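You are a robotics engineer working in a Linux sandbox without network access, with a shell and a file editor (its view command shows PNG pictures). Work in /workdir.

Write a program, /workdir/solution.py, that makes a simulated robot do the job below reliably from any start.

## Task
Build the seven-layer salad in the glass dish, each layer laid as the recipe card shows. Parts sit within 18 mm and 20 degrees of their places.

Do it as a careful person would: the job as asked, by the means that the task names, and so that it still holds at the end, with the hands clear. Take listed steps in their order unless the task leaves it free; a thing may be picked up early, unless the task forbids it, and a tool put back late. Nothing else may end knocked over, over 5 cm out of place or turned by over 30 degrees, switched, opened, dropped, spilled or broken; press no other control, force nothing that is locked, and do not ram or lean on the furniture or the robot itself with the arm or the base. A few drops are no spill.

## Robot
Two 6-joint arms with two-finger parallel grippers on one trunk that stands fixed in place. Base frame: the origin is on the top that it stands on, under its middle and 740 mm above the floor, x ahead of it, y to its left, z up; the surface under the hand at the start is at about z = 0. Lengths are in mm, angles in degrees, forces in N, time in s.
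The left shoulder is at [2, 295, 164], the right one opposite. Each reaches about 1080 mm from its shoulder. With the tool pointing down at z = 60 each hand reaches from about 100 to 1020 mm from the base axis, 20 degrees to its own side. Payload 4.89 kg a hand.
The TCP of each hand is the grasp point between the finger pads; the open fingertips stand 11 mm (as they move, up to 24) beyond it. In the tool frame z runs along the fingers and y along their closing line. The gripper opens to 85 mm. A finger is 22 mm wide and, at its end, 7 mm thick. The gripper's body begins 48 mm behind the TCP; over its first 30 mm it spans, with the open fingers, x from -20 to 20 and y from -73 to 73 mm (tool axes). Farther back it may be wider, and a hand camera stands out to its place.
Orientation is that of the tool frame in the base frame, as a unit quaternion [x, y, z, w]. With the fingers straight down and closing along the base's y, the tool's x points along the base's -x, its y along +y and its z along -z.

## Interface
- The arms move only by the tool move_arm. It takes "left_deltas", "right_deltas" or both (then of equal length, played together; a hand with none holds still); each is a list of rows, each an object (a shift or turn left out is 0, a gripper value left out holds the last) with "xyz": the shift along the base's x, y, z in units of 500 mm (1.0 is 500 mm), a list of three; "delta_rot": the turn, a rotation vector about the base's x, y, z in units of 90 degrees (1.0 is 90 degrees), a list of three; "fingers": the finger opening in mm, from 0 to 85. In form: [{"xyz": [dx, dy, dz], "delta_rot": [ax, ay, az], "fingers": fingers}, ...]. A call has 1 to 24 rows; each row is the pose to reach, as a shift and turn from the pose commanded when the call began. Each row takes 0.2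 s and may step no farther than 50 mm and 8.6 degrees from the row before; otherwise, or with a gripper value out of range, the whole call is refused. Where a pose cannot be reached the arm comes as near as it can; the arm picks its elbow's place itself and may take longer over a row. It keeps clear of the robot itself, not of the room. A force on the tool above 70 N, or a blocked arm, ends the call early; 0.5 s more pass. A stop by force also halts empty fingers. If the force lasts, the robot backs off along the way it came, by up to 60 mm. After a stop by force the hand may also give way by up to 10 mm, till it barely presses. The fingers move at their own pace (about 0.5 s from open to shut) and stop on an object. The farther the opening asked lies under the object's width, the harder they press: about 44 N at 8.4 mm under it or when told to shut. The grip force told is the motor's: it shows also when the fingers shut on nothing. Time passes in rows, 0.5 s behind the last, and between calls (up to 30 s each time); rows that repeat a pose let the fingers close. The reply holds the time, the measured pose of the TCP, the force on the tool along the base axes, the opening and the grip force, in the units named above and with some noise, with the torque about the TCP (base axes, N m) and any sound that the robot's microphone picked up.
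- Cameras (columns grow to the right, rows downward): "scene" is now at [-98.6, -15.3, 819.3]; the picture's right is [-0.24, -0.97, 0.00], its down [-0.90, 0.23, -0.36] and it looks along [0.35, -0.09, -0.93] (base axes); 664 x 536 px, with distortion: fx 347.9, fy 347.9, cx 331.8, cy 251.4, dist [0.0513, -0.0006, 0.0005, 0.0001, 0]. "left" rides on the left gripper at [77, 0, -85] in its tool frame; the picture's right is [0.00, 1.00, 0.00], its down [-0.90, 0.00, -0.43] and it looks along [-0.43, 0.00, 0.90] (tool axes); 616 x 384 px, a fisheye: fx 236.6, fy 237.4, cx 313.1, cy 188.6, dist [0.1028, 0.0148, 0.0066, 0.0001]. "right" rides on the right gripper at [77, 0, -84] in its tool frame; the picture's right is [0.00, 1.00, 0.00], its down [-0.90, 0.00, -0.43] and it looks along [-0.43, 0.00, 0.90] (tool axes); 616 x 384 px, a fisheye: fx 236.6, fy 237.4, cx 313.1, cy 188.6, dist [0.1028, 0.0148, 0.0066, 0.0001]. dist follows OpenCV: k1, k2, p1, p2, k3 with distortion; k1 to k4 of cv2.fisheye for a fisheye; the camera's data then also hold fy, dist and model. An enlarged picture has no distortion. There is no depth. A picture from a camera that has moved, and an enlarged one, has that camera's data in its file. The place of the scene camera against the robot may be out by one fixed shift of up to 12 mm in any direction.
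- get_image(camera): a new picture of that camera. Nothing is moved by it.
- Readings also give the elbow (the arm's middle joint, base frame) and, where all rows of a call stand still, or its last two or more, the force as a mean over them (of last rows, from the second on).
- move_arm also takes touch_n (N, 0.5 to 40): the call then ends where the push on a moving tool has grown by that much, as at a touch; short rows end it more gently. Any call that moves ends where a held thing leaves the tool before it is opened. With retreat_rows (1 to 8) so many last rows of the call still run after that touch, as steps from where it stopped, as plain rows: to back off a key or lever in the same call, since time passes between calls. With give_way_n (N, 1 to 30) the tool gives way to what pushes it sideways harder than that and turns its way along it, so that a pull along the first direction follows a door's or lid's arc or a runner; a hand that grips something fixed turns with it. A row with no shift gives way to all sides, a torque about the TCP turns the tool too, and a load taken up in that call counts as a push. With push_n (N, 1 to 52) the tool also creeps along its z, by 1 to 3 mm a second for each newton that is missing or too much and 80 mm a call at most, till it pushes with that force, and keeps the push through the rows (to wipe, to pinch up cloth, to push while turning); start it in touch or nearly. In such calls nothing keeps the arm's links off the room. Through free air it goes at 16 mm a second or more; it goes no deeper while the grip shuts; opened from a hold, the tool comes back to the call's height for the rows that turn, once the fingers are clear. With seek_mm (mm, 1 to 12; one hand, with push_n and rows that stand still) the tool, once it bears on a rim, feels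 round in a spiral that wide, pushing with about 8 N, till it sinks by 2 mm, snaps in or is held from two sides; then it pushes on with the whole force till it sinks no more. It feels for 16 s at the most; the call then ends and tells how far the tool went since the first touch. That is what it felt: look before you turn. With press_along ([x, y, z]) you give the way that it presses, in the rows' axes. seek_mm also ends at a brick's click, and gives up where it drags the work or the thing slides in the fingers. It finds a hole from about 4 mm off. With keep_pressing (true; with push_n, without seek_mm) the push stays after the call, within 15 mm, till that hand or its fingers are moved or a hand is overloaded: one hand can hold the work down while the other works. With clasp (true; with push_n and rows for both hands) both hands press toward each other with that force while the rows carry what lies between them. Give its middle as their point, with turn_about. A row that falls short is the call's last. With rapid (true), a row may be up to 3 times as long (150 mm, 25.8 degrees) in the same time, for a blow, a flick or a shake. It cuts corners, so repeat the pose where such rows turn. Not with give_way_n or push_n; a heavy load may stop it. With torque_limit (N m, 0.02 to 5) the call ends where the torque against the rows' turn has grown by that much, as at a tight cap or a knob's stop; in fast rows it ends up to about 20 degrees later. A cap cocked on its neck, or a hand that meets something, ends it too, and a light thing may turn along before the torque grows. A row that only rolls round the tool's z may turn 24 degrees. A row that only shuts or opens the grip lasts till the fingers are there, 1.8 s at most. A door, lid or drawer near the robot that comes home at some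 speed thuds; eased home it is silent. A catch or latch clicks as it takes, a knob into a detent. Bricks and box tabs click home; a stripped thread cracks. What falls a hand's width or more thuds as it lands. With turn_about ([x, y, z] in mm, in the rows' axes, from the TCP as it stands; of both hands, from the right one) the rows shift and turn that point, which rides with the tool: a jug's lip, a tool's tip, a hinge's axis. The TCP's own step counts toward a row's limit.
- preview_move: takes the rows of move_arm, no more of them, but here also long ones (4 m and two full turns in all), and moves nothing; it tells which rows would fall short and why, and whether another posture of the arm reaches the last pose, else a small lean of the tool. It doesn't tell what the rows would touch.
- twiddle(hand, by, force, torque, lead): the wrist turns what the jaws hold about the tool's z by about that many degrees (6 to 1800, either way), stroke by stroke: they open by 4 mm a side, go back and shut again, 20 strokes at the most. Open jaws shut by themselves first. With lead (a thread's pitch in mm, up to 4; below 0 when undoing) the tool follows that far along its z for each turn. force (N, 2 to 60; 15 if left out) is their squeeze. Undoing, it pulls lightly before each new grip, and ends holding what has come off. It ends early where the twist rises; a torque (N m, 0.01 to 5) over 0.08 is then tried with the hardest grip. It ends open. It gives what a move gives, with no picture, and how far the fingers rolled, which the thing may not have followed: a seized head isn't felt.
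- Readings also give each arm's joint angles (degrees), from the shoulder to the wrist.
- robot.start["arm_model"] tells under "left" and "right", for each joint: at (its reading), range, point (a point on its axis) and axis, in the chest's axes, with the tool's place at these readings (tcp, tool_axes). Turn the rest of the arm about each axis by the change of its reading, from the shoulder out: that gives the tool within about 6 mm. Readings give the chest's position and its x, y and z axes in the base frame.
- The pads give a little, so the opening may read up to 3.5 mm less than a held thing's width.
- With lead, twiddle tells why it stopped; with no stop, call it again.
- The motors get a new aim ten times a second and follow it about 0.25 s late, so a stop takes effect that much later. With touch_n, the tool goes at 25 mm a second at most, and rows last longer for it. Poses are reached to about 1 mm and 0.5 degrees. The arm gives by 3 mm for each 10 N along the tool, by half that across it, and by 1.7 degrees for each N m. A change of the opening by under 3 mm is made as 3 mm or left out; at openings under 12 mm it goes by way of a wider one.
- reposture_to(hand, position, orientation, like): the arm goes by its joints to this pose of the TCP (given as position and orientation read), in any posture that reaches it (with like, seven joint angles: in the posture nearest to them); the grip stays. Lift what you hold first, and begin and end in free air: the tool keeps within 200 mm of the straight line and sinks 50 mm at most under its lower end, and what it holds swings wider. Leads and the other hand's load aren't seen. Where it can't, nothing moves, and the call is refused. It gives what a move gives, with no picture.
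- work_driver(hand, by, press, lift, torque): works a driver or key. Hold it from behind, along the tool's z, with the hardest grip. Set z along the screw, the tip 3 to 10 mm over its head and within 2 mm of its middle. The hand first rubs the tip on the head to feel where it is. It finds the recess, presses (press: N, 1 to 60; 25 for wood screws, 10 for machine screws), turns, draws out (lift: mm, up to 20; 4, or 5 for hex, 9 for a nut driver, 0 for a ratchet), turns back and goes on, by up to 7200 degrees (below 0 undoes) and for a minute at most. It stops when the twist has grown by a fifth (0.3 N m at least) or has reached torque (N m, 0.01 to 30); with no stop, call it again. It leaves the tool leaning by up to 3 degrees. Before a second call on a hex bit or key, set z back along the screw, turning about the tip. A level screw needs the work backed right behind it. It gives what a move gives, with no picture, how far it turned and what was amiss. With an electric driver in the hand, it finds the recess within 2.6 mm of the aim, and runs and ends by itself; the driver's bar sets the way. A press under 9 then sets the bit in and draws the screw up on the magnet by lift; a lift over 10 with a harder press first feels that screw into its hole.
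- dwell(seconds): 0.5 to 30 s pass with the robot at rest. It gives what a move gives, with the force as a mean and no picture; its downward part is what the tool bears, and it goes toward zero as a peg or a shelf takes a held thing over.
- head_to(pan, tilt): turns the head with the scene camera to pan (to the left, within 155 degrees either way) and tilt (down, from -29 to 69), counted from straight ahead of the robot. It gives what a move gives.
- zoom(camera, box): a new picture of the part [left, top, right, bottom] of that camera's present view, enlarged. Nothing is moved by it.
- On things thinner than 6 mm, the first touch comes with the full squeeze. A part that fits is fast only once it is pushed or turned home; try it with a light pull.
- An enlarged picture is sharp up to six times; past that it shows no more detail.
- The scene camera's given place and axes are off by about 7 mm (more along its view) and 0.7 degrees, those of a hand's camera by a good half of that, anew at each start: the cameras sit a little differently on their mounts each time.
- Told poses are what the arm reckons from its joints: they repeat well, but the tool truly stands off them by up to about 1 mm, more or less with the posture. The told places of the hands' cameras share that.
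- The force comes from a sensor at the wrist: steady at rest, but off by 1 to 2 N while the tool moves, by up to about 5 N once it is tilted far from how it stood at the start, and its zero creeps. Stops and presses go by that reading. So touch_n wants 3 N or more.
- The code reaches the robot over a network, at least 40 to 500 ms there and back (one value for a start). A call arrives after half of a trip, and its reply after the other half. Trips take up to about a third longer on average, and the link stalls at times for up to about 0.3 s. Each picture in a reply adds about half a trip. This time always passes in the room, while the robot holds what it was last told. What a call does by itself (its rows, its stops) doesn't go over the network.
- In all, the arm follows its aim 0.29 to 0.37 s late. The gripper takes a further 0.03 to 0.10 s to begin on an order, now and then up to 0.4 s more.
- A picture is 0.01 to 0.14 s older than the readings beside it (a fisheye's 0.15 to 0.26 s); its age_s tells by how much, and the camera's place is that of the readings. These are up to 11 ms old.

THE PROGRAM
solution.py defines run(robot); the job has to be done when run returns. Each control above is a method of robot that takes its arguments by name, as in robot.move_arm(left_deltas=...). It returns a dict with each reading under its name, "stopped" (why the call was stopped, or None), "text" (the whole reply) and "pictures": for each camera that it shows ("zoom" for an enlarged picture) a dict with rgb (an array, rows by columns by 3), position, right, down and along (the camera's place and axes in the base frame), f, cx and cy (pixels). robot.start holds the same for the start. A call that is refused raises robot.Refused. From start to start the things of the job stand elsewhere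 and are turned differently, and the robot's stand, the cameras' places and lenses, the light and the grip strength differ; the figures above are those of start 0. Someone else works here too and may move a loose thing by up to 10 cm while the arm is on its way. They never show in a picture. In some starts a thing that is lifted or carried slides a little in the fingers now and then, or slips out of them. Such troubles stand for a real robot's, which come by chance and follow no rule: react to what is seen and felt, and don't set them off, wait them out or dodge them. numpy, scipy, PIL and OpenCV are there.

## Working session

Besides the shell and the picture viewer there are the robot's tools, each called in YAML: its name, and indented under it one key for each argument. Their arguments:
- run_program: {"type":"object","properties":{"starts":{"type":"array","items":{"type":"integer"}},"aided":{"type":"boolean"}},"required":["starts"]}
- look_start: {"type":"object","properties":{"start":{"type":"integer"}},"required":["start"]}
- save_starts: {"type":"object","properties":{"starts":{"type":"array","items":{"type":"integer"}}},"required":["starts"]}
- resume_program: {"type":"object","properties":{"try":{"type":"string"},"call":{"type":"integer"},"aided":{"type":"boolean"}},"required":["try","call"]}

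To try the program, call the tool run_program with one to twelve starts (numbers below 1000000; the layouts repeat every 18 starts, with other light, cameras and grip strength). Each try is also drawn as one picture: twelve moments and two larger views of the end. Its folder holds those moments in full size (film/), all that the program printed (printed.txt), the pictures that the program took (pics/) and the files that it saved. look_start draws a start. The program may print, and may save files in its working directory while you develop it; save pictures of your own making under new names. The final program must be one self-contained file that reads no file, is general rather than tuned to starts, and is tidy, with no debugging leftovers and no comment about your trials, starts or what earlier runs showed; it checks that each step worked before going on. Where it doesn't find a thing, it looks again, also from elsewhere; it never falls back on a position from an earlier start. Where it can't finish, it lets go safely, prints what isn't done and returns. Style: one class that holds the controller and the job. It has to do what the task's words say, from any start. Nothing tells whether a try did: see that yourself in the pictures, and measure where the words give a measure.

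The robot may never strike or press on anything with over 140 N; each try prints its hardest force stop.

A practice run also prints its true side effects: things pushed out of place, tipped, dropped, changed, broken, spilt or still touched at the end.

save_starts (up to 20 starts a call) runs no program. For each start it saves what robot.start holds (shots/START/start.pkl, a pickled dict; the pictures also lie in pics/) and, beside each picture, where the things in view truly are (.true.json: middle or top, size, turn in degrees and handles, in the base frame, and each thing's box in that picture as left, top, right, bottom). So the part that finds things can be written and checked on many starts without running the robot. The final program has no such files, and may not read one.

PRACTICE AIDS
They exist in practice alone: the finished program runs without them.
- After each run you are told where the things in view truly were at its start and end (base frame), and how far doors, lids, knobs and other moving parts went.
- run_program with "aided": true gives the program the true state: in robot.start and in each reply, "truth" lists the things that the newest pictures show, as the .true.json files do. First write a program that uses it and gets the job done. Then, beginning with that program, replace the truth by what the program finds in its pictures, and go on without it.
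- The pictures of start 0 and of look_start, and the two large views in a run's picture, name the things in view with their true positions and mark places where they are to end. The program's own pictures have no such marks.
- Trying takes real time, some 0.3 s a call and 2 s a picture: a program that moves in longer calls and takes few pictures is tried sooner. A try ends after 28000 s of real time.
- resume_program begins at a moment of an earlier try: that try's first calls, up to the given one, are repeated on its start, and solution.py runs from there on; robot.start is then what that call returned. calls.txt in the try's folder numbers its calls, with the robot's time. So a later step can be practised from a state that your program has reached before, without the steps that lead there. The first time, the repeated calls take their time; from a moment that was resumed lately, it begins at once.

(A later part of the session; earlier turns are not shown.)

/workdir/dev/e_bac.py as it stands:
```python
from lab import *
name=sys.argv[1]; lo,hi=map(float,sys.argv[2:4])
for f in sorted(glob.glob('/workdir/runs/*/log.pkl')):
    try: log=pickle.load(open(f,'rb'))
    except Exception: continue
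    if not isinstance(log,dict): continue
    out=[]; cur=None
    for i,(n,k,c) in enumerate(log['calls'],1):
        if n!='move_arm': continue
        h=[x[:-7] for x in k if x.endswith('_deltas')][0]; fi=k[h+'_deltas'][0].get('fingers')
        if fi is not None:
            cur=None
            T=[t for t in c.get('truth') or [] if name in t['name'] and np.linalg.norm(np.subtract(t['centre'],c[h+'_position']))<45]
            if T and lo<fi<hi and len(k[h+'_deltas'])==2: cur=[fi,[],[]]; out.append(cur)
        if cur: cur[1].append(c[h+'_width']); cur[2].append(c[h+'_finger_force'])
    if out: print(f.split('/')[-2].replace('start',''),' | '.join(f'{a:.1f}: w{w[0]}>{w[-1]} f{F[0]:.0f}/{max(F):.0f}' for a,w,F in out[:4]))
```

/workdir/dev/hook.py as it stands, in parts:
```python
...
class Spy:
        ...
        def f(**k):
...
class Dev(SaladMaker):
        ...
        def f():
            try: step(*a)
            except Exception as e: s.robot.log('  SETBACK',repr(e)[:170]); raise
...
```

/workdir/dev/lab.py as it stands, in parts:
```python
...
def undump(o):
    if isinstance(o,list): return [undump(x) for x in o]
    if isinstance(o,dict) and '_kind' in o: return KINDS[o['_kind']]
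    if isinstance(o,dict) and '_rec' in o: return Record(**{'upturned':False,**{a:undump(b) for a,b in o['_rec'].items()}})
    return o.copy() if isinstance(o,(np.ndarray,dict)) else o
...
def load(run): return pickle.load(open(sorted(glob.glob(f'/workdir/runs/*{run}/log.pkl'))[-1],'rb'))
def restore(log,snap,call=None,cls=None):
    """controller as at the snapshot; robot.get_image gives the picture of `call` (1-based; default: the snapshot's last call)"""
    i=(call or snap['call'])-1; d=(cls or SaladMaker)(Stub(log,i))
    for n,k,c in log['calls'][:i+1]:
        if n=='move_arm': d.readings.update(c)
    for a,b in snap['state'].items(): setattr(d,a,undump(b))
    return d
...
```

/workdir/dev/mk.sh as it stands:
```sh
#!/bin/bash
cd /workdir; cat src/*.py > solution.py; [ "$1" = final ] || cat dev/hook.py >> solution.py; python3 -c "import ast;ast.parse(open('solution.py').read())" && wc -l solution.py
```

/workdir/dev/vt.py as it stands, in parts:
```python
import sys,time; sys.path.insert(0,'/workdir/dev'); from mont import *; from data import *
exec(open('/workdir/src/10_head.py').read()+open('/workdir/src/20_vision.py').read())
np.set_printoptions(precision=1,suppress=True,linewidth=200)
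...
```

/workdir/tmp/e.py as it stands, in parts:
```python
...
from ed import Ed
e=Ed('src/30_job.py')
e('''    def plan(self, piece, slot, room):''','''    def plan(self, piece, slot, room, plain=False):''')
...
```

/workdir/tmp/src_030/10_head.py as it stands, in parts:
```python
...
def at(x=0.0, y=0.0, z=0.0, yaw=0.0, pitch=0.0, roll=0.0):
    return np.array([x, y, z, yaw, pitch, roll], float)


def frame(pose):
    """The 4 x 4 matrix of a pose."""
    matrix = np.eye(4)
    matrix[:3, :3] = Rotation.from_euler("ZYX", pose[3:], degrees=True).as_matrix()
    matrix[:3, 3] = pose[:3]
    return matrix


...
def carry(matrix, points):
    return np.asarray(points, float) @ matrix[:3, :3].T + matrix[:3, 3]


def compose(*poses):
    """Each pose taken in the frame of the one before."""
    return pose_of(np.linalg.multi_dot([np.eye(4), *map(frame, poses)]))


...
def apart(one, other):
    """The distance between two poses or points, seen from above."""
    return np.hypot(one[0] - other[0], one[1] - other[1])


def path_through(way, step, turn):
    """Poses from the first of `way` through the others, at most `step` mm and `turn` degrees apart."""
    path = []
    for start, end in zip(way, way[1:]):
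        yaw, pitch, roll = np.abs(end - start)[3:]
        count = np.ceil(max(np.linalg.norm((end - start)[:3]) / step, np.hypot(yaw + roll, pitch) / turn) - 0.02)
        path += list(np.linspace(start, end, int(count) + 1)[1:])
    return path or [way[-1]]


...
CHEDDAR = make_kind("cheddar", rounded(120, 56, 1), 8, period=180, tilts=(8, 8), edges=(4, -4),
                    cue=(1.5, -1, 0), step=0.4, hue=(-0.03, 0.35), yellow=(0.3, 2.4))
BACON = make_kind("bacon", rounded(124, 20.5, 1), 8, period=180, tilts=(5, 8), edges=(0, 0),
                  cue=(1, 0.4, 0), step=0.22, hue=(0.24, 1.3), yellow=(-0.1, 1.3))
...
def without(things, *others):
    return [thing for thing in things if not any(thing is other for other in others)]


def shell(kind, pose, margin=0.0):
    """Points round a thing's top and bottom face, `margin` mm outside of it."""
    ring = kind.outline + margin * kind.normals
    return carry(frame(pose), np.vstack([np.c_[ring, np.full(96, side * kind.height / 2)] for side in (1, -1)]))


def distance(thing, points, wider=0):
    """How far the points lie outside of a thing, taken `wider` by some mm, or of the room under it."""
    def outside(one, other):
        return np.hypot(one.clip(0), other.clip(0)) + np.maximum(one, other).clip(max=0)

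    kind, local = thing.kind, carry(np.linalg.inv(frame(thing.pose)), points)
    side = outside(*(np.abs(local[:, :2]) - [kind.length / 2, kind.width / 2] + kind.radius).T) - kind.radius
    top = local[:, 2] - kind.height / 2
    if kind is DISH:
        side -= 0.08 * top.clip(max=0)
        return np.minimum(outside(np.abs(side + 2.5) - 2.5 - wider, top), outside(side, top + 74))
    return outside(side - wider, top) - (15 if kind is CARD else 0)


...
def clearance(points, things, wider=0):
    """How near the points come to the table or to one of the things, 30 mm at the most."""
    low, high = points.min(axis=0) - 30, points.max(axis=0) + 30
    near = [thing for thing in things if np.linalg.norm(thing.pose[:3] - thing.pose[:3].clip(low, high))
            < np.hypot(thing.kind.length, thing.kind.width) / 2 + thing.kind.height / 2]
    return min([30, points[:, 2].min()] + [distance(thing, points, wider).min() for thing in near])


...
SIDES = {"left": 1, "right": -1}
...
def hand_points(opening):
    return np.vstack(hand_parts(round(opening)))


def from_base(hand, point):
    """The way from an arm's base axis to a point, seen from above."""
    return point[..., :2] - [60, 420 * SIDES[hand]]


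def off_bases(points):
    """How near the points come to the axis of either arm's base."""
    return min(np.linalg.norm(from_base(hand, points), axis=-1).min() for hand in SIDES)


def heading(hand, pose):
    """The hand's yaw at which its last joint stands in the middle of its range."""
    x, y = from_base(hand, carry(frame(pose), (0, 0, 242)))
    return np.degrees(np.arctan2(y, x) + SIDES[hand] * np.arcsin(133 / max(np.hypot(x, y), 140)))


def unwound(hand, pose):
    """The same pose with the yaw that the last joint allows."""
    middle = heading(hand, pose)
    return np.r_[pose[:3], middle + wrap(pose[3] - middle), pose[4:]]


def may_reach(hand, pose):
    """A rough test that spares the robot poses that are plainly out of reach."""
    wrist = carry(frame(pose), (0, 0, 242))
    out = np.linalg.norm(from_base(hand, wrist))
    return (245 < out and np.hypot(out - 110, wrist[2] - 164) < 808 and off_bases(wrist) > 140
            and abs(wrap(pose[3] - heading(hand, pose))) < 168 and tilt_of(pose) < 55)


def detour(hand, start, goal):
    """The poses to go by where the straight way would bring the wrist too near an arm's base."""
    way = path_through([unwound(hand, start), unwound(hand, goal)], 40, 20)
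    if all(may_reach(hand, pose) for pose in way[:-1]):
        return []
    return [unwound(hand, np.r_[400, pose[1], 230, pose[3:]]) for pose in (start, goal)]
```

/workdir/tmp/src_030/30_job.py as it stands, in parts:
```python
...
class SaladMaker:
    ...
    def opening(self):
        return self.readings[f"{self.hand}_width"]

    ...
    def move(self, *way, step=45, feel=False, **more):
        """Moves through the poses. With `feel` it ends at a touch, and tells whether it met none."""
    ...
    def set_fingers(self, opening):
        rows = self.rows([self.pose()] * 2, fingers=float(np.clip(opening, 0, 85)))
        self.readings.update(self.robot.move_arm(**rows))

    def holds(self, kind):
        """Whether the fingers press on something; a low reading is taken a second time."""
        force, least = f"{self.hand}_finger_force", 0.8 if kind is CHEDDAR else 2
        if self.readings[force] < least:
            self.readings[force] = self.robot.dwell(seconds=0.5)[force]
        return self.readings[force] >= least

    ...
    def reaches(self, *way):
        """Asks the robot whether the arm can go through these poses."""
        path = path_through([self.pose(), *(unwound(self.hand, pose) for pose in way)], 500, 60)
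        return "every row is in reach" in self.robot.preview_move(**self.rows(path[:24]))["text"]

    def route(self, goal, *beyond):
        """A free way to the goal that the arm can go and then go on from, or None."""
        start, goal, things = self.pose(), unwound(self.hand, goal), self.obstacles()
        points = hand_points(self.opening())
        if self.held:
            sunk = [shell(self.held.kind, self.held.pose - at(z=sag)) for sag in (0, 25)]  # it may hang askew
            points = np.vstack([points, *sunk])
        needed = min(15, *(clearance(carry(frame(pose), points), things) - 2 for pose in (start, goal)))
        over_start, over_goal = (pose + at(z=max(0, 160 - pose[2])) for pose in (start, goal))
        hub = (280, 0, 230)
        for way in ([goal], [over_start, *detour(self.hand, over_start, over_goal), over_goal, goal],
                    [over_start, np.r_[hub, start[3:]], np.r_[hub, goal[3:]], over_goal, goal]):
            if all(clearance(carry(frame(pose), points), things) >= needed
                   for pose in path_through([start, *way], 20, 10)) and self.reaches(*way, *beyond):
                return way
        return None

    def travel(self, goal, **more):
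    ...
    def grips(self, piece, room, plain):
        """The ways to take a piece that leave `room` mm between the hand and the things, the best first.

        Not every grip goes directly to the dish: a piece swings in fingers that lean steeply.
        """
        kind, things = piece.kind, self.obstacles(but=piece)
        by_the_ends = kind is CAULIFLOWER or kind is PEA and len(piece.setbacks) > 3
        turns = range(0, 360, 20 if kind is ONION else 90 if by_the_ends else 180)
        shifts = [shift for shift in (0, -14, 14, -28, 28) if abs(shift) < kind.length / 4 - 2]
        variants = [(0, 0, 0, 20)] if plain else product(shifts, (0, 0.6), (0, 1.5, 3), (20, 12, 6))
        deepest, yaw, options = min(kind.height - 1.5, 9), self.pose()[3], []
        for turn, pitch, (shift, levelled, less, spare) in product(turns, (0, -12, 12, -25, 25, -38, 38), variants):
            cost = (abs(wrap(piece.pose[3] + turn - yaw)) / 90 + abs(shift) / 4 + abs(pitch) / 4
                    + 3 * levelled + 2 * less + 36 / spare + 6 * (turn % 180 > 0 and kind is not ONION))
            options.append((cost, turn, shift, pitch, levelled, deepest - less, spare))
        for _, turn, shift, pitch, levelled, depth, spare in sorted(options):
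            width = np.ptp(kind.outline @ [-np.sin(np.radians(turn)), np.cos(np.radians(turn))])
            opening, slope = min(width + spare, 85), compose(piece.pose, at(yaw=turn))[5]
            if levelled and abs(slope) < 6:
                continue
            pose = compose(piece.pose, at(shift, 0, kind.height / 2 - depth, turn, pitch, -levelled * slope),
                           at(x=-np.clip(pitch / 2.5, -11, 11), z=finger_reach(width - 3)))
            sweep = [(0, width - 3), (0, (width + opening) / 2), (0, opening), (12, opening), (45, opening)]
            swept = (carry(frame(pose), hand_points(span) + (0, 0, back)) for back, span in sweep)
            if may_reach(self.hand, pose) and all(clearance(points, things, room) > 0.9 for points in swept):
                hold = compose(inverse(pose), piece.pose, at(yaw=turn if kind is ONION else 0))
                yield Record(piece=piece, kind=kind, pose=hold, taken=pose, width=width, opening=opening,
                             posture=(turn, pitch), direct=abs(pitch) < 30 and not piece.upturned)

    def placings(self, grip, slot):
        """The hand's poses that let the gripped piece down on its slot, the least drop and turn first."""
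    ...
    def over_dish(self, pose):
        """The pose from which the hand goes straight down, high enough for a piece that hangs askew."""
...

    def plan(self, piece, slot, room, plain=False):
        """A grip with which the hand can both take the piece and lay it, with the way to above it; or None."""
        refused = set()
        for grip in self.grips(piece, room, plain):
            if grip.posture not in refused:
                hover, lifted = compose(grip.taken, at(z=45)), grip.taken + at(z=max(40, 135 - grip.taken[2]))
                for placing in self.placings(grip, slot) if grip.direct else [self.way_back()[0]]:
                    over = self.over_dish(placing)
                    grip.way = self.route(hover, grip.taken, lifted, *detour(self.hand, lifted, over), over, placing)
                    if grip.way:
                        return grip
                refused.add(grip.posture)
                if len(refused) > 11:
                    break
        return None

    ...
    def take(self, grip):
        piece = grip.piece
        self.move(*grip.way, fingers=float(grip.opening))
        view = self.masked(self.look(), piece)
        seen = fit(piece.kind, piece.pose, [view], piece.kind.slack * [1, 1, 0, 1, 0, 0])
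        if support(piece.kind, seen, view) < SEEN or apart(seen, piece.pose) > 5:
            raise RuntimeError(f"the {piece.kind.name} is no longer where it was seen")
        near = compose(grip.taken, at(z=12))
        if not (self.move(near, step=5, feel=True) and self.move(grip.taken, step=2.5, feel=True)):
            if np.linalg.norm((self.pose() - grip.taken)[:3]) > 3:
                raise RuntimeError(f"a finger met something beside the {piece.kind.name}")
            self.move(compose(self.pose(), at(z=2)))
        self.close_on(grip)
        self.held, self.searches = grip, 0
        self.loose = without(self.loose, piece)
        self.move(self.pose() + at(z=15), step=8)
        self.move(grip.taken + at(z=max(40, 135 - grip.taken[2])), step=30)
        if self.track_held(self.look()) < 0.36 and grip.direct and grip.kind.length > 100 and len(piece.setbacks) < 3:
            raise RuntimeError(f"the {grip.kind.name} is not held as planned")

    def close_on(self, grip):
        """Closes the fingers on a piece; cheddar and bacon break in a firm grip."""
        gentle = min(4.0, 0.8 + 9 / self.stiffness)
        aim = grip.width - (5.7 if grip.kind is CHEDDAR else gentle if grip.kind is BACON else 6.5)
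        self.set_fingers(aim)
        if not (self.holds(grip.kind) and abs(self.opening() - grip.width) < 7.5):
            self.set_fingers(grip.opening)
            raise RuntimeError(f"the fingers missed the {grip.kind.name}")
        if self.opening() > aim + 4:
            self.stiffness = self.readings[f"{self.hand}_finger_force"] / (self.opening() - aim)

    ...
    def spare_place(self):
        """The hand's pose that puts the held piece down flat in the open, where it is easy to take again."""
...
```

View /workdir/tmp/a.png

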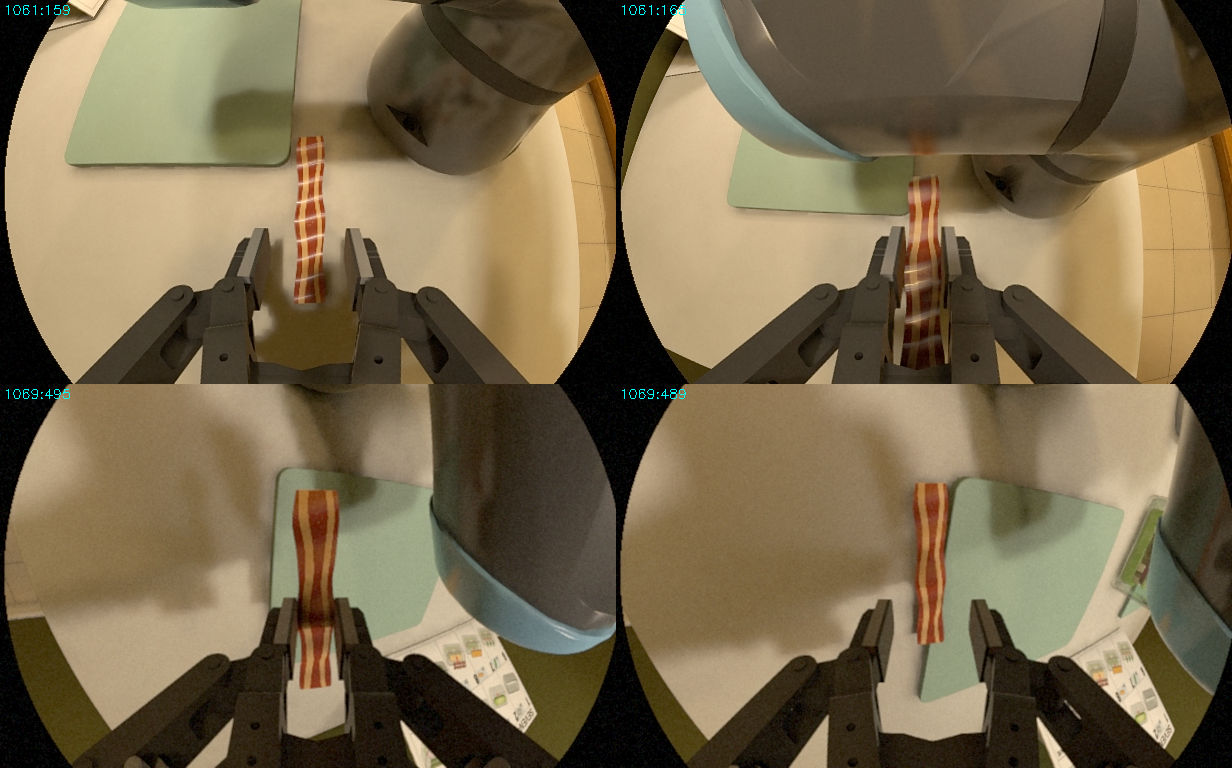

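```bash
cd /workdir/dev; python3 e_bac.py cheddar 30 55 | head -12; ls ../runs | head -30 | tr '\n' ' '; grep -il "broken" -r ../runs/*/printed.txt ../tmp/*.txt ../dev/*.txt 2>/dev/null | head; ls ../tmp ../dev
```

```text
011_1009 47.0: w48.1>48.1 f4/4 | 47.0: w48.8>48.8 f4/4 | 47.0: w48.3>48.3 f4/4 | 47.0: w47.6>47.6 f2/2
011_1010 47.0: w48.8>48.8 f4/4 | 47.0: w48.8>48.8 f3/3 | 47.0: w45.6>45.6 f18/18 | 47.0: w47.3>47.3 f5/5
011_1012 47.0: w48.8>48.8 f4/4 | 47.0: w48.8>48.8 f3/3 | 47.0: w48.8>48.8 f3/3 | 47.0: w48.8>48.8 f4/4
011_1015 47.0: w48.3>48.3 f4/4 | 47.0: w48.9>48.9 f4/4 | 47.0: w48.9>48.9 f4/4 | 47.0: w48.9>48.9 f4/4
013_1011 50.3: w49.5>49.5 f3/3
013_1013 50.3: w51.1>51.1 f2/2
013_1014 50.3: w51.1>50.9 f2/2
015_1016 50.3: w49.3>49.3 f3/3 | 40.5: w40.8>40.8 f0/0 | 40.5: w40.0>40.0 f0/0
015_1017 50.3: w50.7>50.7 f1/2
015_1018 50.3: w51.3>51.3 f2/2
015_1019 50.3: w49.6>49.6 f2/3
015_1020 50.3: w49.3>49.3 f3/3
002_start3 003_start3 004_start17 005_start17 006_start17 007_start3 009_start1008 009_start1009 009_start1010 009_start1011 009_start1012 009_start1013 010_start1013 011_start1009 011_start1010 011_start1012 011_start1015 012_start1008 012_start1012 012_start1013 012_start1015 013_start1009 013_start1011 013_start1013 013_start1014 014_start3 015_start1016 015_start1017 015_start1018 015_start1019 ../dev:
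base.py
collect.py
data.py
e_bac.py
e_calls.py
e_cauli.py
e_colour.py
e_first.py
e_free.py
e_gr.py
e_groove.py
e_held.py
e_held2.py
e_held3.py
e_inspect.py
e_inspect2.py
e_model.py
e_plan.py
e_rest.py
e_rim.py
e_rim2.py
e_sh.py
e_show.py
e_slide.py
e_slip.py
ed.py
ev.sh
fin.py
hook.py
lab.py
mk.sh
mont.py
pv.py
q.py
reg.py
replay.py
rs.py
stats.py
t1.py
t2.py
tr.sh
v1.py
v2.py
v3.py
v4.py
vt.py
x_drag.py
x_squeeze.py

../tmp:
a.png
b.png
e.py
free.txt
groove.pkl
held.pkl
m0.png
m1.png
m2.png
rest.pkl
s.py
src_020
src_024
src_028
src_030
t1.py
```

```bash
cd /workdir/dev; cat x_squeeze.py; for d in ../runs/01[24]_* ../runs/01[679]_*; do echo "== $d"; head -c 1500 $d/printed.txt; done 2>/dev/null | cut -c1-200 | head -70
```

```text
def run(robot):
    spy=Spy(robot); d=spy.d=Dev(spy); spy.inhand=None; d.snaps=[]
    x=[t for t in robot.start['truth'] if t['name']=='glass dish'][0]['centre'][0]
    mode=int(np.argmin(np.abs(np.array([174,292,295,259])-x)))
    seq={CHEDDAR.name:[[62,59,56,53,50],[62,59,56,53,50,47,44],[62,59,56,53,50,47,44,41,38,35],[51]][mode],
         BACON.name:[[26,23,20,17],[26,23,20,17,14],[26,23,20,17,14,11,8,5],[11.5]][mode]}
    d.clear_table(); d.survey(); print('mode',mode)
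    for kind,slots in RECIPE[-2:]:
        hand,p=min(product(SIDES,[p for p in d.loose if p.kind is kind]),key=lambda c:d.hand_cost(*c)+20*tilt_of(c[1].pose)+20*abs(c[1].pose[2]-16))
        d.use(hand); d.inspect(p); g,way=d.plan(p,slots[0]); d.move(*way,fingers=float(g.opening)); d.move(g.taken+at(z=0.7),step=5,feel=True)
        out=[]
        for o in seq[kind.name]:
            d.set_fingers(o); r=robot.dwell(seconds=0.5); out.append(f"{o}:{d.opening()}/{r[hand+'_width']}/{r[hand+'_finger_force']}")
        print(kind.name,*out); v=d.look()
        try:
            d.move(d.pose()+at(z=15),step=8); d.move(d.pose()+at(z=90),step=30); d.look(); P=d.pose(); d.move(P+at(y=100,yaw=40),P); d.look()
            print('  carried',d.opening(),d.readings[hand+'_finger_force'],d.readings[hand+'_contact_force'],[(t['centre'],t['tilt']) for t in spy.truth if t['name']==NAMES[kind.name]])
        except RuntimeError as e: print(e)
        d.move(g.taken+at(z=2),step=5,feel=True); d.set_fingers(g.opening); d.move(d.pose()+at(z=100)); d.look()
    d.park()
== ../runs/012_start1008
mode 2
cheddar 62:61.9/61.9/0.0 59:59.2/59.2/0.1 56:56.1/56.1/0.0 53:53.1/53.1/0.9 50:50.8/50.8/2.3 47:48.3/48.1/3.6 44:45.6/45.6/3.7 41:42.8/42.8/7.2 38:40.3/40.3/7.0 35:37.6/37.6/9.7
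  carried 37.2 9.1 [-0.2, 0.2, -0.8] [([417.0, -329.0, 119.0], 0)]
bacon 26:26.0/26.0/0.2 23:22.9/22.9/0.1 20:19.9/19.9/0.0 17:16.8/16.8/0.1 14:14.1/14.1/0.0 11:10.7/10.7/0.1 8:7.1/7.1/0.1 5:4.8/4.8/0.1
  carried 4.8 0.1 [-0.2, 0.3, -0.2] [([332.0, -313.0, 16.0], 0), ([167.0, 154.0, 12.0], 7)]
== ../runs/012_start1012
mode 0
cheddar 62:62.1/62.1/0.2 59:59.2/59.2/0.0 56:56.0/56.0/0.1 53:52.8/52.8/1.3 50:50.4/50.4/2.7
  carried 50.4 1.6 [-0.2, 0.1, -0.8] [([351.0, -377.0, 120.0], 0)]
bacon 26:25.9/25.9/0.0 23:23.2/23.2/0.1 20:20.8/20.8/1.0 17:20.0/20.0/11.7
  carried 20.0 11.4 [0.6, 0.9, -0.6] [([271.0, -410.0, 121.0], 0), ([76.0, 209.0, 4.0], 0)]
== ../runs/012_start1013
mode 1
Traceback (most recent call last):
  File "solution.py", line 1162, in run
    d.use(hand); d.inspect(p); g,way=d.plan(p,slots[0]); d.move(*way,fingers=float(g.opening)); d.move(g.taken+at(z=0.7),step=5,feel=True)
                                     ~~~~~~^^^^^^^^^^^^
  File "solution.py", line 1119, in plan
    s.snap('plan',piece=dump(p),slot=slot); t=time.process_time(); g,w=super().plan(p,slot); s.robot.log('  plan',g.taken,'hold',g.pose,f'open {g.opening:.0f} {time.process_time()-t:.1f}s'); return g,
                                                                       ~~~~~~~~~~~~^^^^^^^^
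  File "solution.py", line 901, in plan
    raise RuntimeError(f"the {self.hand} hand has no free grip on the {piece.kind.name}")
RuntimeError: the right hand has no free grip on the cheddar
== ../runs/012_start1015
mode 3
cheddar 51:52.1/52.1/1.4
  carried 51.6 1.6 [0.5, -0.2, -1.0] [([398.0, -355.0, 121.0], 0)]
bacon 11.5:19.7/19.7/18.8
the right arm fell short
Traceback (most recent call last):
  File "solution.py", line 1171, in run
    d.move(g.taken+at(z=2),step=5,feel=True); d.set_fingers(g.opening); d.move(d.pose()+at(z=100)); d.look()
    ~~~~~~^^^^^^^^^^^^^^^^^^^^^^^^^^^^^^^^^^
  File "solution.py", line 535, in move
    self.readings.update(self.robot.move_arm(**self.rows(path[first:first + 21], **more), **guard))
                         ~~~~~~~~~~~~~~~~~~~^^^^^^^^^^^^^^^^^^^^^^^^^^^^^^^^^^^^^^^^^^^^^^^^^^^^^^
  File "solution.py", line 1075, in f
    r=getattr(s.r,n)(**k); s.t=r.get('time_s',s.t)
Refused: row 1 steps farther than a row can; nothing moved
== ../runs/014_start3
[540.9, 147.0, 614.1] None ['left hand out of reach, approached as far as the arm can: row 6 (row 6: joint 3 at its end (1 is at the shoulder); short by 21.0 mm and 0.0 degrees)', "left joints allow a
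[541.1, 147.3, 572.9] None ["left joints allow a turn about the tool's z of: [190.0, -160.0]", 'head pan, tilt: [-2.8, 66.0]']
[541.2, 147.0, 532.7] None ["left joints allow a turn about the tool's z of: [190.0, -160.0]", 'head pan, tilt: [-2.8, 66.0]']
== ../runs/016_start1023
touch [229.3 347.8  34.1] [0.1, -0.1, 1.1] [230.0, 348.0, 6.0] 1.0 0
dragged 8 4 None [229.5 359.8  33.8] [-0.1, -1.7, 3.9] [230.0, 360.0, 6.0] 1.0 0
up [229.4 359.7  71.1] [0.5, -0.1, -0.6] [230.0, 360.0, 6.0] 1.0 0
touch [231.6 359.4  35.2] [0.0, 0.4, 0.8] [230.0, 360.0, 6.0] 1.0 0
dragged 0 7 None [232.  371.4  34.9] [1.9, -2.0, 5.8] [231.0, 372.0, 6.0] 1.0 0
up [231.6 371.2  71.5] [0.2, 0.1, -0.4] [230.0, 372.0, 6.0] 1.0 0
touch [230.6 371.9  33.1] [0.2, -0.5, 2.6] [230.0, 372.0, 6.0] 1.0 0
dragged 12 10 None [230.7 382.9  32.4] [0.4, -3.1, 9.9] [230.0, 383.0, 6.0] 1.0 0
up [230.3 382.6  67. ] [-0.1, 0.2, -0.2] [230.0, 383.0, 6.0] 1.0 0
== ../runs/017_start1023
Setback: the right hand has no free grip on the celery.
Traceback (most recent call last):
```

```bash
cd /workdir; python3 - <<'E'
def sub(f,a,b):
    s=open(f).read(); assert s.count(a)==1,(a,s.count(a)); open(f,'w').write(s.replace(a,b))
H,V,J='src/10_head.py','src/20_vision.py','src/30_job.py'
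sub(H,'''    def outside(one, other):
        return np.hypot(one.clip(0), other.clip(0)) + np.maximum(one, other).clip(max=0)

    kind, local''','''    kind, local''')
sub(H,'''def path_through(way, step, turn):''','''def outside(one, other):
    """How far points lie outside of a corner, from how far they lie outside of each of its two faces."""
    return np.hypot(one.clip(0), other.clip(0)) + np.maximum(one, other).clip(max=0)


def path_through(way, step, turn):''')
sub(H,'''def unwound(hand, pose):''','''def off_shoulder(hand, pose, points):
    """How near points that ride with the hand come to the arm's shoulder, which swings round as it goes."""
    spots = carry(frame(pose), points)
    ahead, aside = (from_base(hand, spots) @ frame(at(yaw=heading(hand, pose)))[:2, :2]).T
    return outside(np.hypot(ahead, (164 - spots[:, 2]).clip(0)) - 65, np.abs(aside + 75 * SIDES[hand]) - 140).min()


def unwound(hand, pose):''')
sub(H,'''def detour(hand, start, goal):
    """The poses to go by where the straight way would bring the wrist too near an arm's base."""
    way = path_through([unwound(hand, start), unwound(hand, goal)], 40, 20)
    if all(may_reach(hand, pose) for pose in way[:-1]):
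        return []
    return [unwound(hand, np.r_[400, pose[1], 230, pose[3:]]) for pose in (start, goal)]
''','''def wide_way(hand, start, goal):
    """The poses to go by to keep well away from the arms' bases."""
    return [unwound(hand, np.r_[400, pose[1], 230, pose[3:]]) for pose in (start, goal)]


def detour(hand, start, goal):
    """The wide way, if the straight one would bring the wrist too near an arm's base."""
    way = path_through([unwound(hand, start), unwound(hand, goal)], 40, 20)
    return [] if all(may_reach(hand, pose) for pose in way[:-1]) else wide_way(hand, start, goal)


def lift_from(hand, pose, load):
    """Where to lift a load to: straight up, or outward too if the shoulder is over it. None if it is in the way."""
    outward = from_base(hand, pose) / np.linalg.norm(from_base(hand, pose))
    for out in (0, 60, 120, 180):
        lifted = pose + at(*out * outward, max(40, 135 - pose[2]))
        if all(off_shoulder(hand, on_way, load) > 25 for on_way in np.linspace(pose + at(z=15), lifted, 7)):
            return lifted
    return None
''')
sub(J,'''        points = hand_points(self.opening())
        if self.held:
            sunk = [shell(self.held.kind, self.held.pose - at(z=sag)) for sag in (0, 25)]  # it may hang askew
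            points = np.vstack([points, *sunk])
        needed = min(15, *(clearance(carry(frame(pose), points), things) - 2 for pose in (start, goal)))
        over_start, over_goal = (pose + at(z=max(0, 160 - pose[2])) for pose in (start, goal))
        hub = (280, 0, 230)
        for way in ([goal], [over_start, *detour(self.hand, over_start, over_goal), over_goal, goal],
                    [over_start, np.r_[hub, start[3:]], np.r_[hub, goal[3:]], over_goal, goal]):
            if all(clearance(carry(frame(pose), points), things) >= needed
                   for pose in path_through([start, *way], 20, 10)) and self.reaches(*way, *beyond):
                return way
        return None
''','''        load = [shell(self.held.kind, self.held.pose - at(z=sag)) for sag in (0, 25) if self.held]  # it may hang askew
        points = np.vstack([hand_points(self.opening()), *load])

        def leeway(poses):
            return np.min([(clearance(carry(frame(pose), points), things),
                            off_shoulder(self.hand, pose, load[0]) if load else np.inf) for pose in poses], axis=0)

        needed = np.minimum((15, 40), leeway([start, goal]) - 2)
        over_start, over_goal = (pose + at(z=max(0, 160 - pose[2])) for pose in (start, goal))
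        by_the_hub = [np.r_[280, 0, 230, pose[3:]] for pose in (start, goal)]
        for way in ([goal], [over_start, *detour(self.hand, over_start, over_goal), over_goal, goal],
                    [over_start, *by_the_hub, over_goal, goal], [*wide_way(self.hand, start, goal), over_goal, goal]):
            if all(leeway(path_through([start, *way], 20, 10)) >= needed) and self.reaches(*way, *beyond):
                return way
        return None
''')
sub(J,'''        Not every grip goes directly to the dish: a piece swings in fingers that lean steeply.
''','''        A piece in a steep grip does not go directly to the dish, nor does one that lies upside down.
''')
sub(J,'''                yield Record(piece=piece, kind=kind, pose=hold, taken=pose, width=width, opening=opening,
                             posture=(turn, pitch), direct=abs(pitch) < 30 and not piece.upturned)
''','''                lifted = lift_from(self.hand, pose, shell(kind, hold))
                if lifted is not None:
                    yield Record(piece=piece, kind=kind, pose=hold, taken=pose, lifted=lifted, posture=(turn, pitch),
                                 width=width, opening=opening, direct=abs(pitch) < 30 and not piece.upturned)
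''')
sub(J,'''                hover, lifted = compose(grip.taken, at(z=45)), grip.taken + at(z=max(40, 135 - grip.taken[2]))
''','''                hover, lifted = compose(grip.taken, at(z=45)), grip.lifted
''')
sub(J,'''        self.move(grip.taken + at(z=max(40, 135 - grip.taken[2])), step=30)
''','''        self.move(grip.lifted, step=30)
''')
sub(J,'''        """Closes the fingers on a piece; cheddar and bacon break in a firm grip."""
        gentle = min(4.0, 0.8 + 9 / self.stiffness)
        aim = grip.width - (5.7 if grip.kind is CHEDDAR else gentle if grip.kind is BACON else 6.5)
        self.set_fingers(aim)
        if not (self.holds(grip.kind) and abs(self.opening() - grip.width) < 7.5):
''','''        """Closes the fingers on a piece. Cheddar and bacon break in a firm or sudden grip, and may be dented."""
        if grip.kind is CHEDDAR or grip.kind is BACON:
            squeeze = 5.7 if grip.kind is CHEDDAR else min(4.0, 0.8 + 9 / self.stiffness)
            for aim in grip.width - squeeze - np.array([0, 1.5, 3]):
                self.set_fingers(aim + 4.8)
                self.set_fingers(aim)
                if self.holds(grip.kind):
                    break
        else:
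            aim = grip.width - 6.5
            self.set_fingers(aim)
        if not (self.holds(grip.kind) and self.opening() < grip.width + 7.5):
''')
E
awk 'length>120 {print FILENAME": "FNR": "length": "$0}' src/*.py; cat dev/e_plan.py
```

```text
from lab import *
log=load(sys.argv[1]); sn=snap_at(log,int(sys.argv[2]),'plan'); d=restore(log,sn); p=undump(sn['piece']); p=min(d.loose,key=lambda q:apart(q.pose,p.pose)); t0=time.time()
for i,g in zip(range(int(sys.argv[3]) if len(sys.argv)>3 else 4),d.grips(p)): print(g.taken,g.pose,g.opening,[x[2].round(0) for x in d.placings(g,sn['slot'])],f'{time.time()-t0:.1f}s')
```

```bash
cd /workdir/dev; cat > e_lift.py <<'E'
from lab import *
from multiprocessing import Pool
def one(f):
    log=pickle.load(open(f,'rb')); out=[]
    for sn in log['snaps']:
        if sn['tag']!='plan': continue
        d=restore(log,sn); p=undump(sn['piece']); p=min(d.loose,key=lambda q:apart(q.pose,p.pose))
        if off_bases(p.pose)>300 or d.hand+'_position' not in d.readings: continue
        g=d.plan(p,sn['slot'],4)
        if not g: out.append(f"{f[-22:-8]} {sn['call']} {d.hand} {p.kind.name} none"); continue
        d.held=g; d.loose=without(d.loose,p); d.pose=lambda:unwound(d.hand,g.lifted); d.opening=lambda:g.width
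        P=d.placings(g,sn['slot']) if g.direct else [d.spare_place()]
        w=d.route(d.over_dish(P[0]))
        if apart(g.lifted,g.taken)>1 or w is None or len(w)>1: out.append(f"{f[-22:-8]} {sn['call']} {d.hand} {p.kind.name} {g.taken.round()} out {apart(g.lifted,g.taken):.0f} way {w and len(w)} {w and w[0][:3].round()}")
    return out
if __name__=='__main__':
    R=sum(Pool(2).map(one,sorted(glob.glob('/workdir/runs/02[478]*/log.pkl')+glob.glob('/workdir/runs/031*/log.pkl'))),[])
    print('\n'.join(R))
E
python3 e_lift.py
```

```text
/024_start1044 146 right onion [ 261. -249.   34.  160.    0.    0.] out 0 way 3 [ 261. -249.  160.]
/024_start1044 301 left pea pod [ 237. -375.   38.   33.    0.    0.] out 0 way 3 [ 237. -375.  160.]
/024_start1045 199 left celery [306. 507.  39. -83.   0.   0.] out 0 way 5 [306. 507. 160.]
/024_start1045 232 right celery [242. 452.  39. -84.   0.   0.] out 0 way 3 [242. 452. 160.]
/024_start1045 327 left pea pod [ 245. -248.   38.   11.    0.    0.] out 0 way 3 [ 245. -248.  160.]
/024_start1046 180 left celery [324. 314.  39. -89.   0.   0.] out 0 way 3 [324. 314. 160.]
/024_start1046 226 right celery [270. 306.  39.  92.   0.   0.] out 0 way 3 [270. 306. 160.]
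/024_start1046 236 right celery [229. 269.  39.  92.   0.   0.] out 0 way 3 [229. 269. 160.]
/024_start1046 270 left pea pod [ 239. -251.   38.   -2.    0.    0.] out 0 way 3 [ 239. -251.  160.]
/024_start1046 300 left pea pod [ 244. -304.   38.    6.    0.    0.] out 0 way 3 [ 244. -304.  160.]
/024_start1047 182 left celery [328. 318.  39. -91.   0.   0.] out 0 way 3 [328. 318. 160.]
/024_start1047 228 right celery [273. 313.  39.  91.   0.   0.] out 0 way 3 [273. 313. 160.]
/024_start1047 258 right pea pod [ 270. -218.   38.   86.    0.    0.] out 0 way 3 [ 270. -218.  160.]
/024_start1047 322 left pea pod [ 227. -388.   38.  -18.    0.    0.] out 0 way 3 [ 227. -388.  160.]
/024_start1048 120 left onion [ 246. -208.   30.  -41.   -1.  -15.] out 0 way 3 [ 246. -208.  160.]
/024_start1048 180 left celery [253. 236.  39. -81.   0.   0.] out 0 way 3 [253. 236. 160.]
/024_start1048 254 right celery [200. 221.  39. 101.   0.   0.] out 0 way 3 [200. 221. 160.]
/024_start1048 294 left pea pod [ 191. -350.   38.   -7.    0.    0.] out 0 way 3 [ 191. -350.  160.]
/024_start1048 359 left pea pod none
/024_start1049 219 left celery [265. 229.  39.  75.   0.   0.] out 0 way 3 [265. 229. 160.]
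/024_start1049 317 left pea pod [ 256. -346.   38.  -12.    0.    0.] out 0 way 3 [ 256. -346.  160.]
/024_start1049 347 left pea pod [ 262. -483.   40.   82.   12.    0.] out 0 way 3 [ 262. -483.  160.]
/024_start1050 90 left cauliflower [202. 158.  36.  47.   0.   0.] out 0 way 3 [202. 158. 160.]
/024_start1050 120 left onion [ 178. -250.   34.    0.    0.    0.] out 0 way 3 [ 178. -250.  160.]
/024_start1050 196 right celery [189. 297.  39.  47.   0.   0.] out 0 way 3 [189. 297. 160.]
/024_start1050 226 right celery [282. 288.  39.  81.   0.   0.] out 0 way 3 [282. 288. 160.]
/024_start1050 324 left pea pod [ 242. -449.   38.  172.    0.    0.] out 0 way 3 [ 242. -449.  160.]
/024_start1050 457 right bacon [ 286. -271.   38.   88.    0.    0.] out 0 way 3 [ 286. -271.  160.]
/024_start1051 290 left pea pod [ 247. -296.   38.   -6.    0.    0.] out 0 way 3 [ 247. -296.  160.]
/024_start1051 320 left pea pod [ 264. -347.   38.   15.    0.    0.] out 0 way 3 [ 264. -347.  160.]
/024_start1051 418 left bacon none
/024_start1051 428 right bacon [ 273. -470.   34.    7.   -3.   27.] out 0 way 4 [ 400. -470.  230.]
/024_start1052 180 left celery [328. 319.  39. -91.   0.   0.] out 0 way 3 [328. 319. 160.]
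/024_start1052 290 left pea pod [ 246. -299.   38.    2.    0.    0.] out 0 way 3 [ 246. -299.  160.]
/024_start1052 320 left pea pod [ 237. -368.   38.   20.    0.    0.] out 0 way 3 [ 237. -368.  160.]
/024_start1053 245 right celery [224. 362.  39.  91.   0.   0.] out 0 way 3 [224. 362. 160.]
/024_start1053 309 left pea pod [ 199. -223.   38.   -1.    0.    0.] out 0 way 3 [ 199. -223.  160.]
/024_start1053 339 left pea pod [ 203. -277.   38.    7.    0.    0.] out 0 way 3 [ 203. -277.  160.]
/024_start1054 180 left celery [329. 318.  39. -91.   0.   0.] out 0 way 3 [329. 318. 160.]
/024_start1054 226 right celery [274. 312.  39.  90.   0.   0.] out 0 way 3 [274. 312. 160.]
/024_start1054 320 left pea pod [ 263. -362.   38.   83.    0.    0.] out 0 way 3 [ 263. -362.  160.]
/024_start1061 112 right cauliflower [ 236.  291.   32. -149.   -5.    3.] out 0 way 3 [236. 291. 160.]
/024_start1061 213 left celery [324. 418.  39. -87.   0.   0.] out 0 way 3 [324. 418. 160.]
/024_start1061 284 right celery [253. 409.  39. -91.   0.   0.] out 0 way 3 [253. 409. 160.]
/024_start1061 393 left pea pod [ 249. -297.   38. -126.    0.    0.] out 0 way 3 [ 249. -297.  160.]
/024_start1061 488 right bacon [183. 469.  28. -87.  38.   0.] out 0 way 3 [183. 469. 160.]
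/024_start1061 849 left bacon [182. 494.  28.  94.  38.   0.] out 120 way 4 [400. 556. 230.]
/024_start1061 897 left bacon [178. 539.  28.  95.  25.   0.] out 60 way 5 [220. 582. 160.]
/027_start1061 9 right bacon [183. 469.  28. -87.  38.   0.] out 0 way 3 [183. 469. 160.]
/027_start1061 132 left bacon none
/027_start1061 156 left bacon [176. 542.  28.  95.  38.   0.] out 60 way 4 [400. 586. 230.]
/028_start1055 244 right celery [235. 225.  39. 119.   0.   0.] out 0 way 3 [235. 225. 160.]
/028_start1055 263 left celery [234. 224.  39. -62.   0.   0.] out 0 way 3 [234. 224. 160.]
/028_start1055 297 right pea pod [ 328. -479.   38.   18.    0.    0.] out 0 way 5 [ 328. -479.  160.]
/028_start1055 316 left pea pod [ 245. -323.   38.   -7.    0.    0.] out 0 way 3 [ 245. -323.  160.]
/028_start1055 346 left pea pod [ 254. -376.   38.  -36.    0.    0.] out 0 way 3 [ 254. -376.  160.]
/028_start1055 380 right pea pod [ 327. -478.   38.   17.    0.    0.] out 0 way 3 [ 327. -478.  160.]
/028_start1056 180 left celery [274. 212.  39.  91.   0.   0.] out 0 way 3 [274. 212. 160.]
/028_start1056 240 left pea pod [ 246. -346.   38.   -6.    0.    0.] out 0 way 3 [ 246. -346.  160.]
/028_start1056 270 left pea pod [ 247. -400.   38.    2.    0.    0.] out 0 way 3 [ 247. -400.  160.]
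/028_start1057 121 left onion [ 226. -276.   34.    0.    0.    0.] out 0 way 3 [ 226. -276.  160.]
/028_start1057 211 left celery [265. 227.  39. -83.   0.   0.] out 0 way 3 [265. 227. 160.]
/028_start1057 291 left pea pod [ 260. -367.   38.  -52.    0.    0.] out 0 way 3 [ 260. -367.  160.]
/028_start1057 325 right pea pod none
/028_start1057 346 right pea pod none
/028_start1058 225 left onion [ 176. -217.   34.    0.    0.    0.] out 0 way 3 [ 176. -217.  160.]
/028_start1058 259 right celery [224. 261.  39.  91.   0.   0.] out 0 way 3 [224. 261. 160.]
/028_start1058 289 right celery [184. 303.  39.  91.   0.   0.] out 0 way 3 [184. 303. 160.]
/028_start1058 323 left pea pod [ 182. -285.   38.   14.    0.    0.] out 0 way 3 [ 182. -285.  160.]
/028_start1058 387 left pea pod [ 225. -433.   38.  -78.    0.    0.] out 0 way 3 [ 225. -433.  160.]
/028_start1059 207 right celery [220. 233.  39. -89.   0.   0.] out 0 way 3 [220. 233. 160.]
/028_start1059 237 right celery none
/028_start1059 286 left pea pod [ 202. -310.   38.    0.    0.    0.] out 0 way 3 [ 202. -310.  160.]
/028_start1059 316 left pea pod [ 208. -364.   38.    8.    0.    0.] out 0 way 3 [ 208. -364.  160.]
/028_start1060 150 left onion [ 276. -277.   34.    0.    0.    0.] out 0 way 3 [ 276. -277.  160.]
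/028_start1060 210 left celery [274. 212.  39.  91.   0.   0.] out 0 way 3 [274. 212. 160.]
/028_start1060 256 right pea pod [ 323. -526.   26.   -7.    0.    0.] out 0 way 5 [ 323. -526.  160.]
/028_start1060 291 left pea pod [ 261. -342.   38.   11.    0.    0.] out 0 way 3 [ 261. -342.  160.]
/028_start1060 322 left pea pod [ 227. -473.   38.  173.    0.    0.] out 0 way 3 [ 227. -473.  160.]
/028_start1060 349 left pea pod [ 235. -462.   38.  173.    0.    0.] out 0 way 3 [ 235. -462.  160.]
/028_start1062 121 left onion [ 261. -249.   34.  180.    0.    0.] out 0 way 3 [ 261. -249.  160.]
/028_start1062 287 left pea pod [ 238. -374.   38.   34.    0.    0.] out 0 way 3 [ 238. -374.  160.]
/028_start1063 229 left celery [306. 508.  39. -84.   0.   0.] out 0 way 5 [306. 508. 160.]
/028_start1063 262 right celery [242. 454.  39. -84.   0.   0.] out 0 way 3 [242. 454. 160.]
/028_start1063 357 left pea pod [ 245. -248.   38.   10.    0.    0.] out 0 way 3 [ 245. -248.  160.]
/028_start1064 182 left celery [324. 313.  39. -89.   0.   0.] out 0 way 3 [324. 313. 160.]
/028_start1064 228 right celery [269. 305.  39.  92.   0.   0.] out 0 way 3 [269. 305. 160.]
/028_start1064 272 left pea pod [ 239. -251.   38.   -1.    0.    0.] out 0 way 3 [ 239. -251.  160.]
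/028_start1064 302 left pea pod [ 242. -305.   38.    6.    0.    0.] out 0 way 3 [ 242. -305.  160.]
/028_start1065 180 left celery [329. 317.  39.  89.   0.   0.] out 0 way 3 [329. 317. 160.]
/028_start1065 226 right celery [273. 312.  39.  91.   0.   0.] out 0 way 3 [273. 312. 160.]
/028_start1065 256 right pea pod [ 270. -219.   38.   86.    0.    0.] out 0 way 3 [ 270. -219.  160.]
/028_start1065 320 left pea pod [ 227. -389.   38.  -19.    0.    0.] out 0 way 3 [ 227. -389.  160.]
/028_start1066 120 left onion [ 247. -207.   30.  -41.   -0.  -15.] out 0 way 3 [ 247. -207.  160.]
/028_start1066 180 left celery [253. 236.  39. -81.   0.   0.] out 0 way 3 [253. 236. 160.]
/028_start1066 226 right celery [201. 220.  39. 100.   0.   0.] out 0 way 3 [201. 220. 160.]
/028_start1066 260 left pea pod [ 192. -349.   38.   -7.    0.    0.] out 0 way 3 [ 192. -349.  160.]
/028_start1066 321 left pea pod [ 238. -503.   40.  152.   12.    0.] out 0 way 5 [ 238. -503.  160.]
/028_start1067 210 left celery [265. 230.  39.  75.   0.   0.] out 0 way 3 [265. 230. 160.]
/028_start1067 290 left pea pod [ 256. -345.   38.  -12.    0.    0.] out 0 way 3 [ 256. -345.  160.]
/028_start1067 320 left pea pod [ 262. -483.   40.   81.   12.    0.] out 0 way 3 [ 262. -483.  160.]
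/031_start1069 290 left pea pod [ 246. -296.   38.   -6.    0.    0.] out 0 way 3 [ 246. -296.  160.]
/031_start1069 320 left pea pod [ 264. -347.   38.   14.    0.    0.] out 0 way 3 [ 264. -347.  160.]
/031_start1069 476 left bacon none
/031_start1069 486 right bacon [ 274. -470.   34.    7.   -3.   26.] out 0 way 4 [ 400. -470.  230.]
```

```bash
cd /workdir; dev/mk.sh
```

```text
1461 solution.py
```

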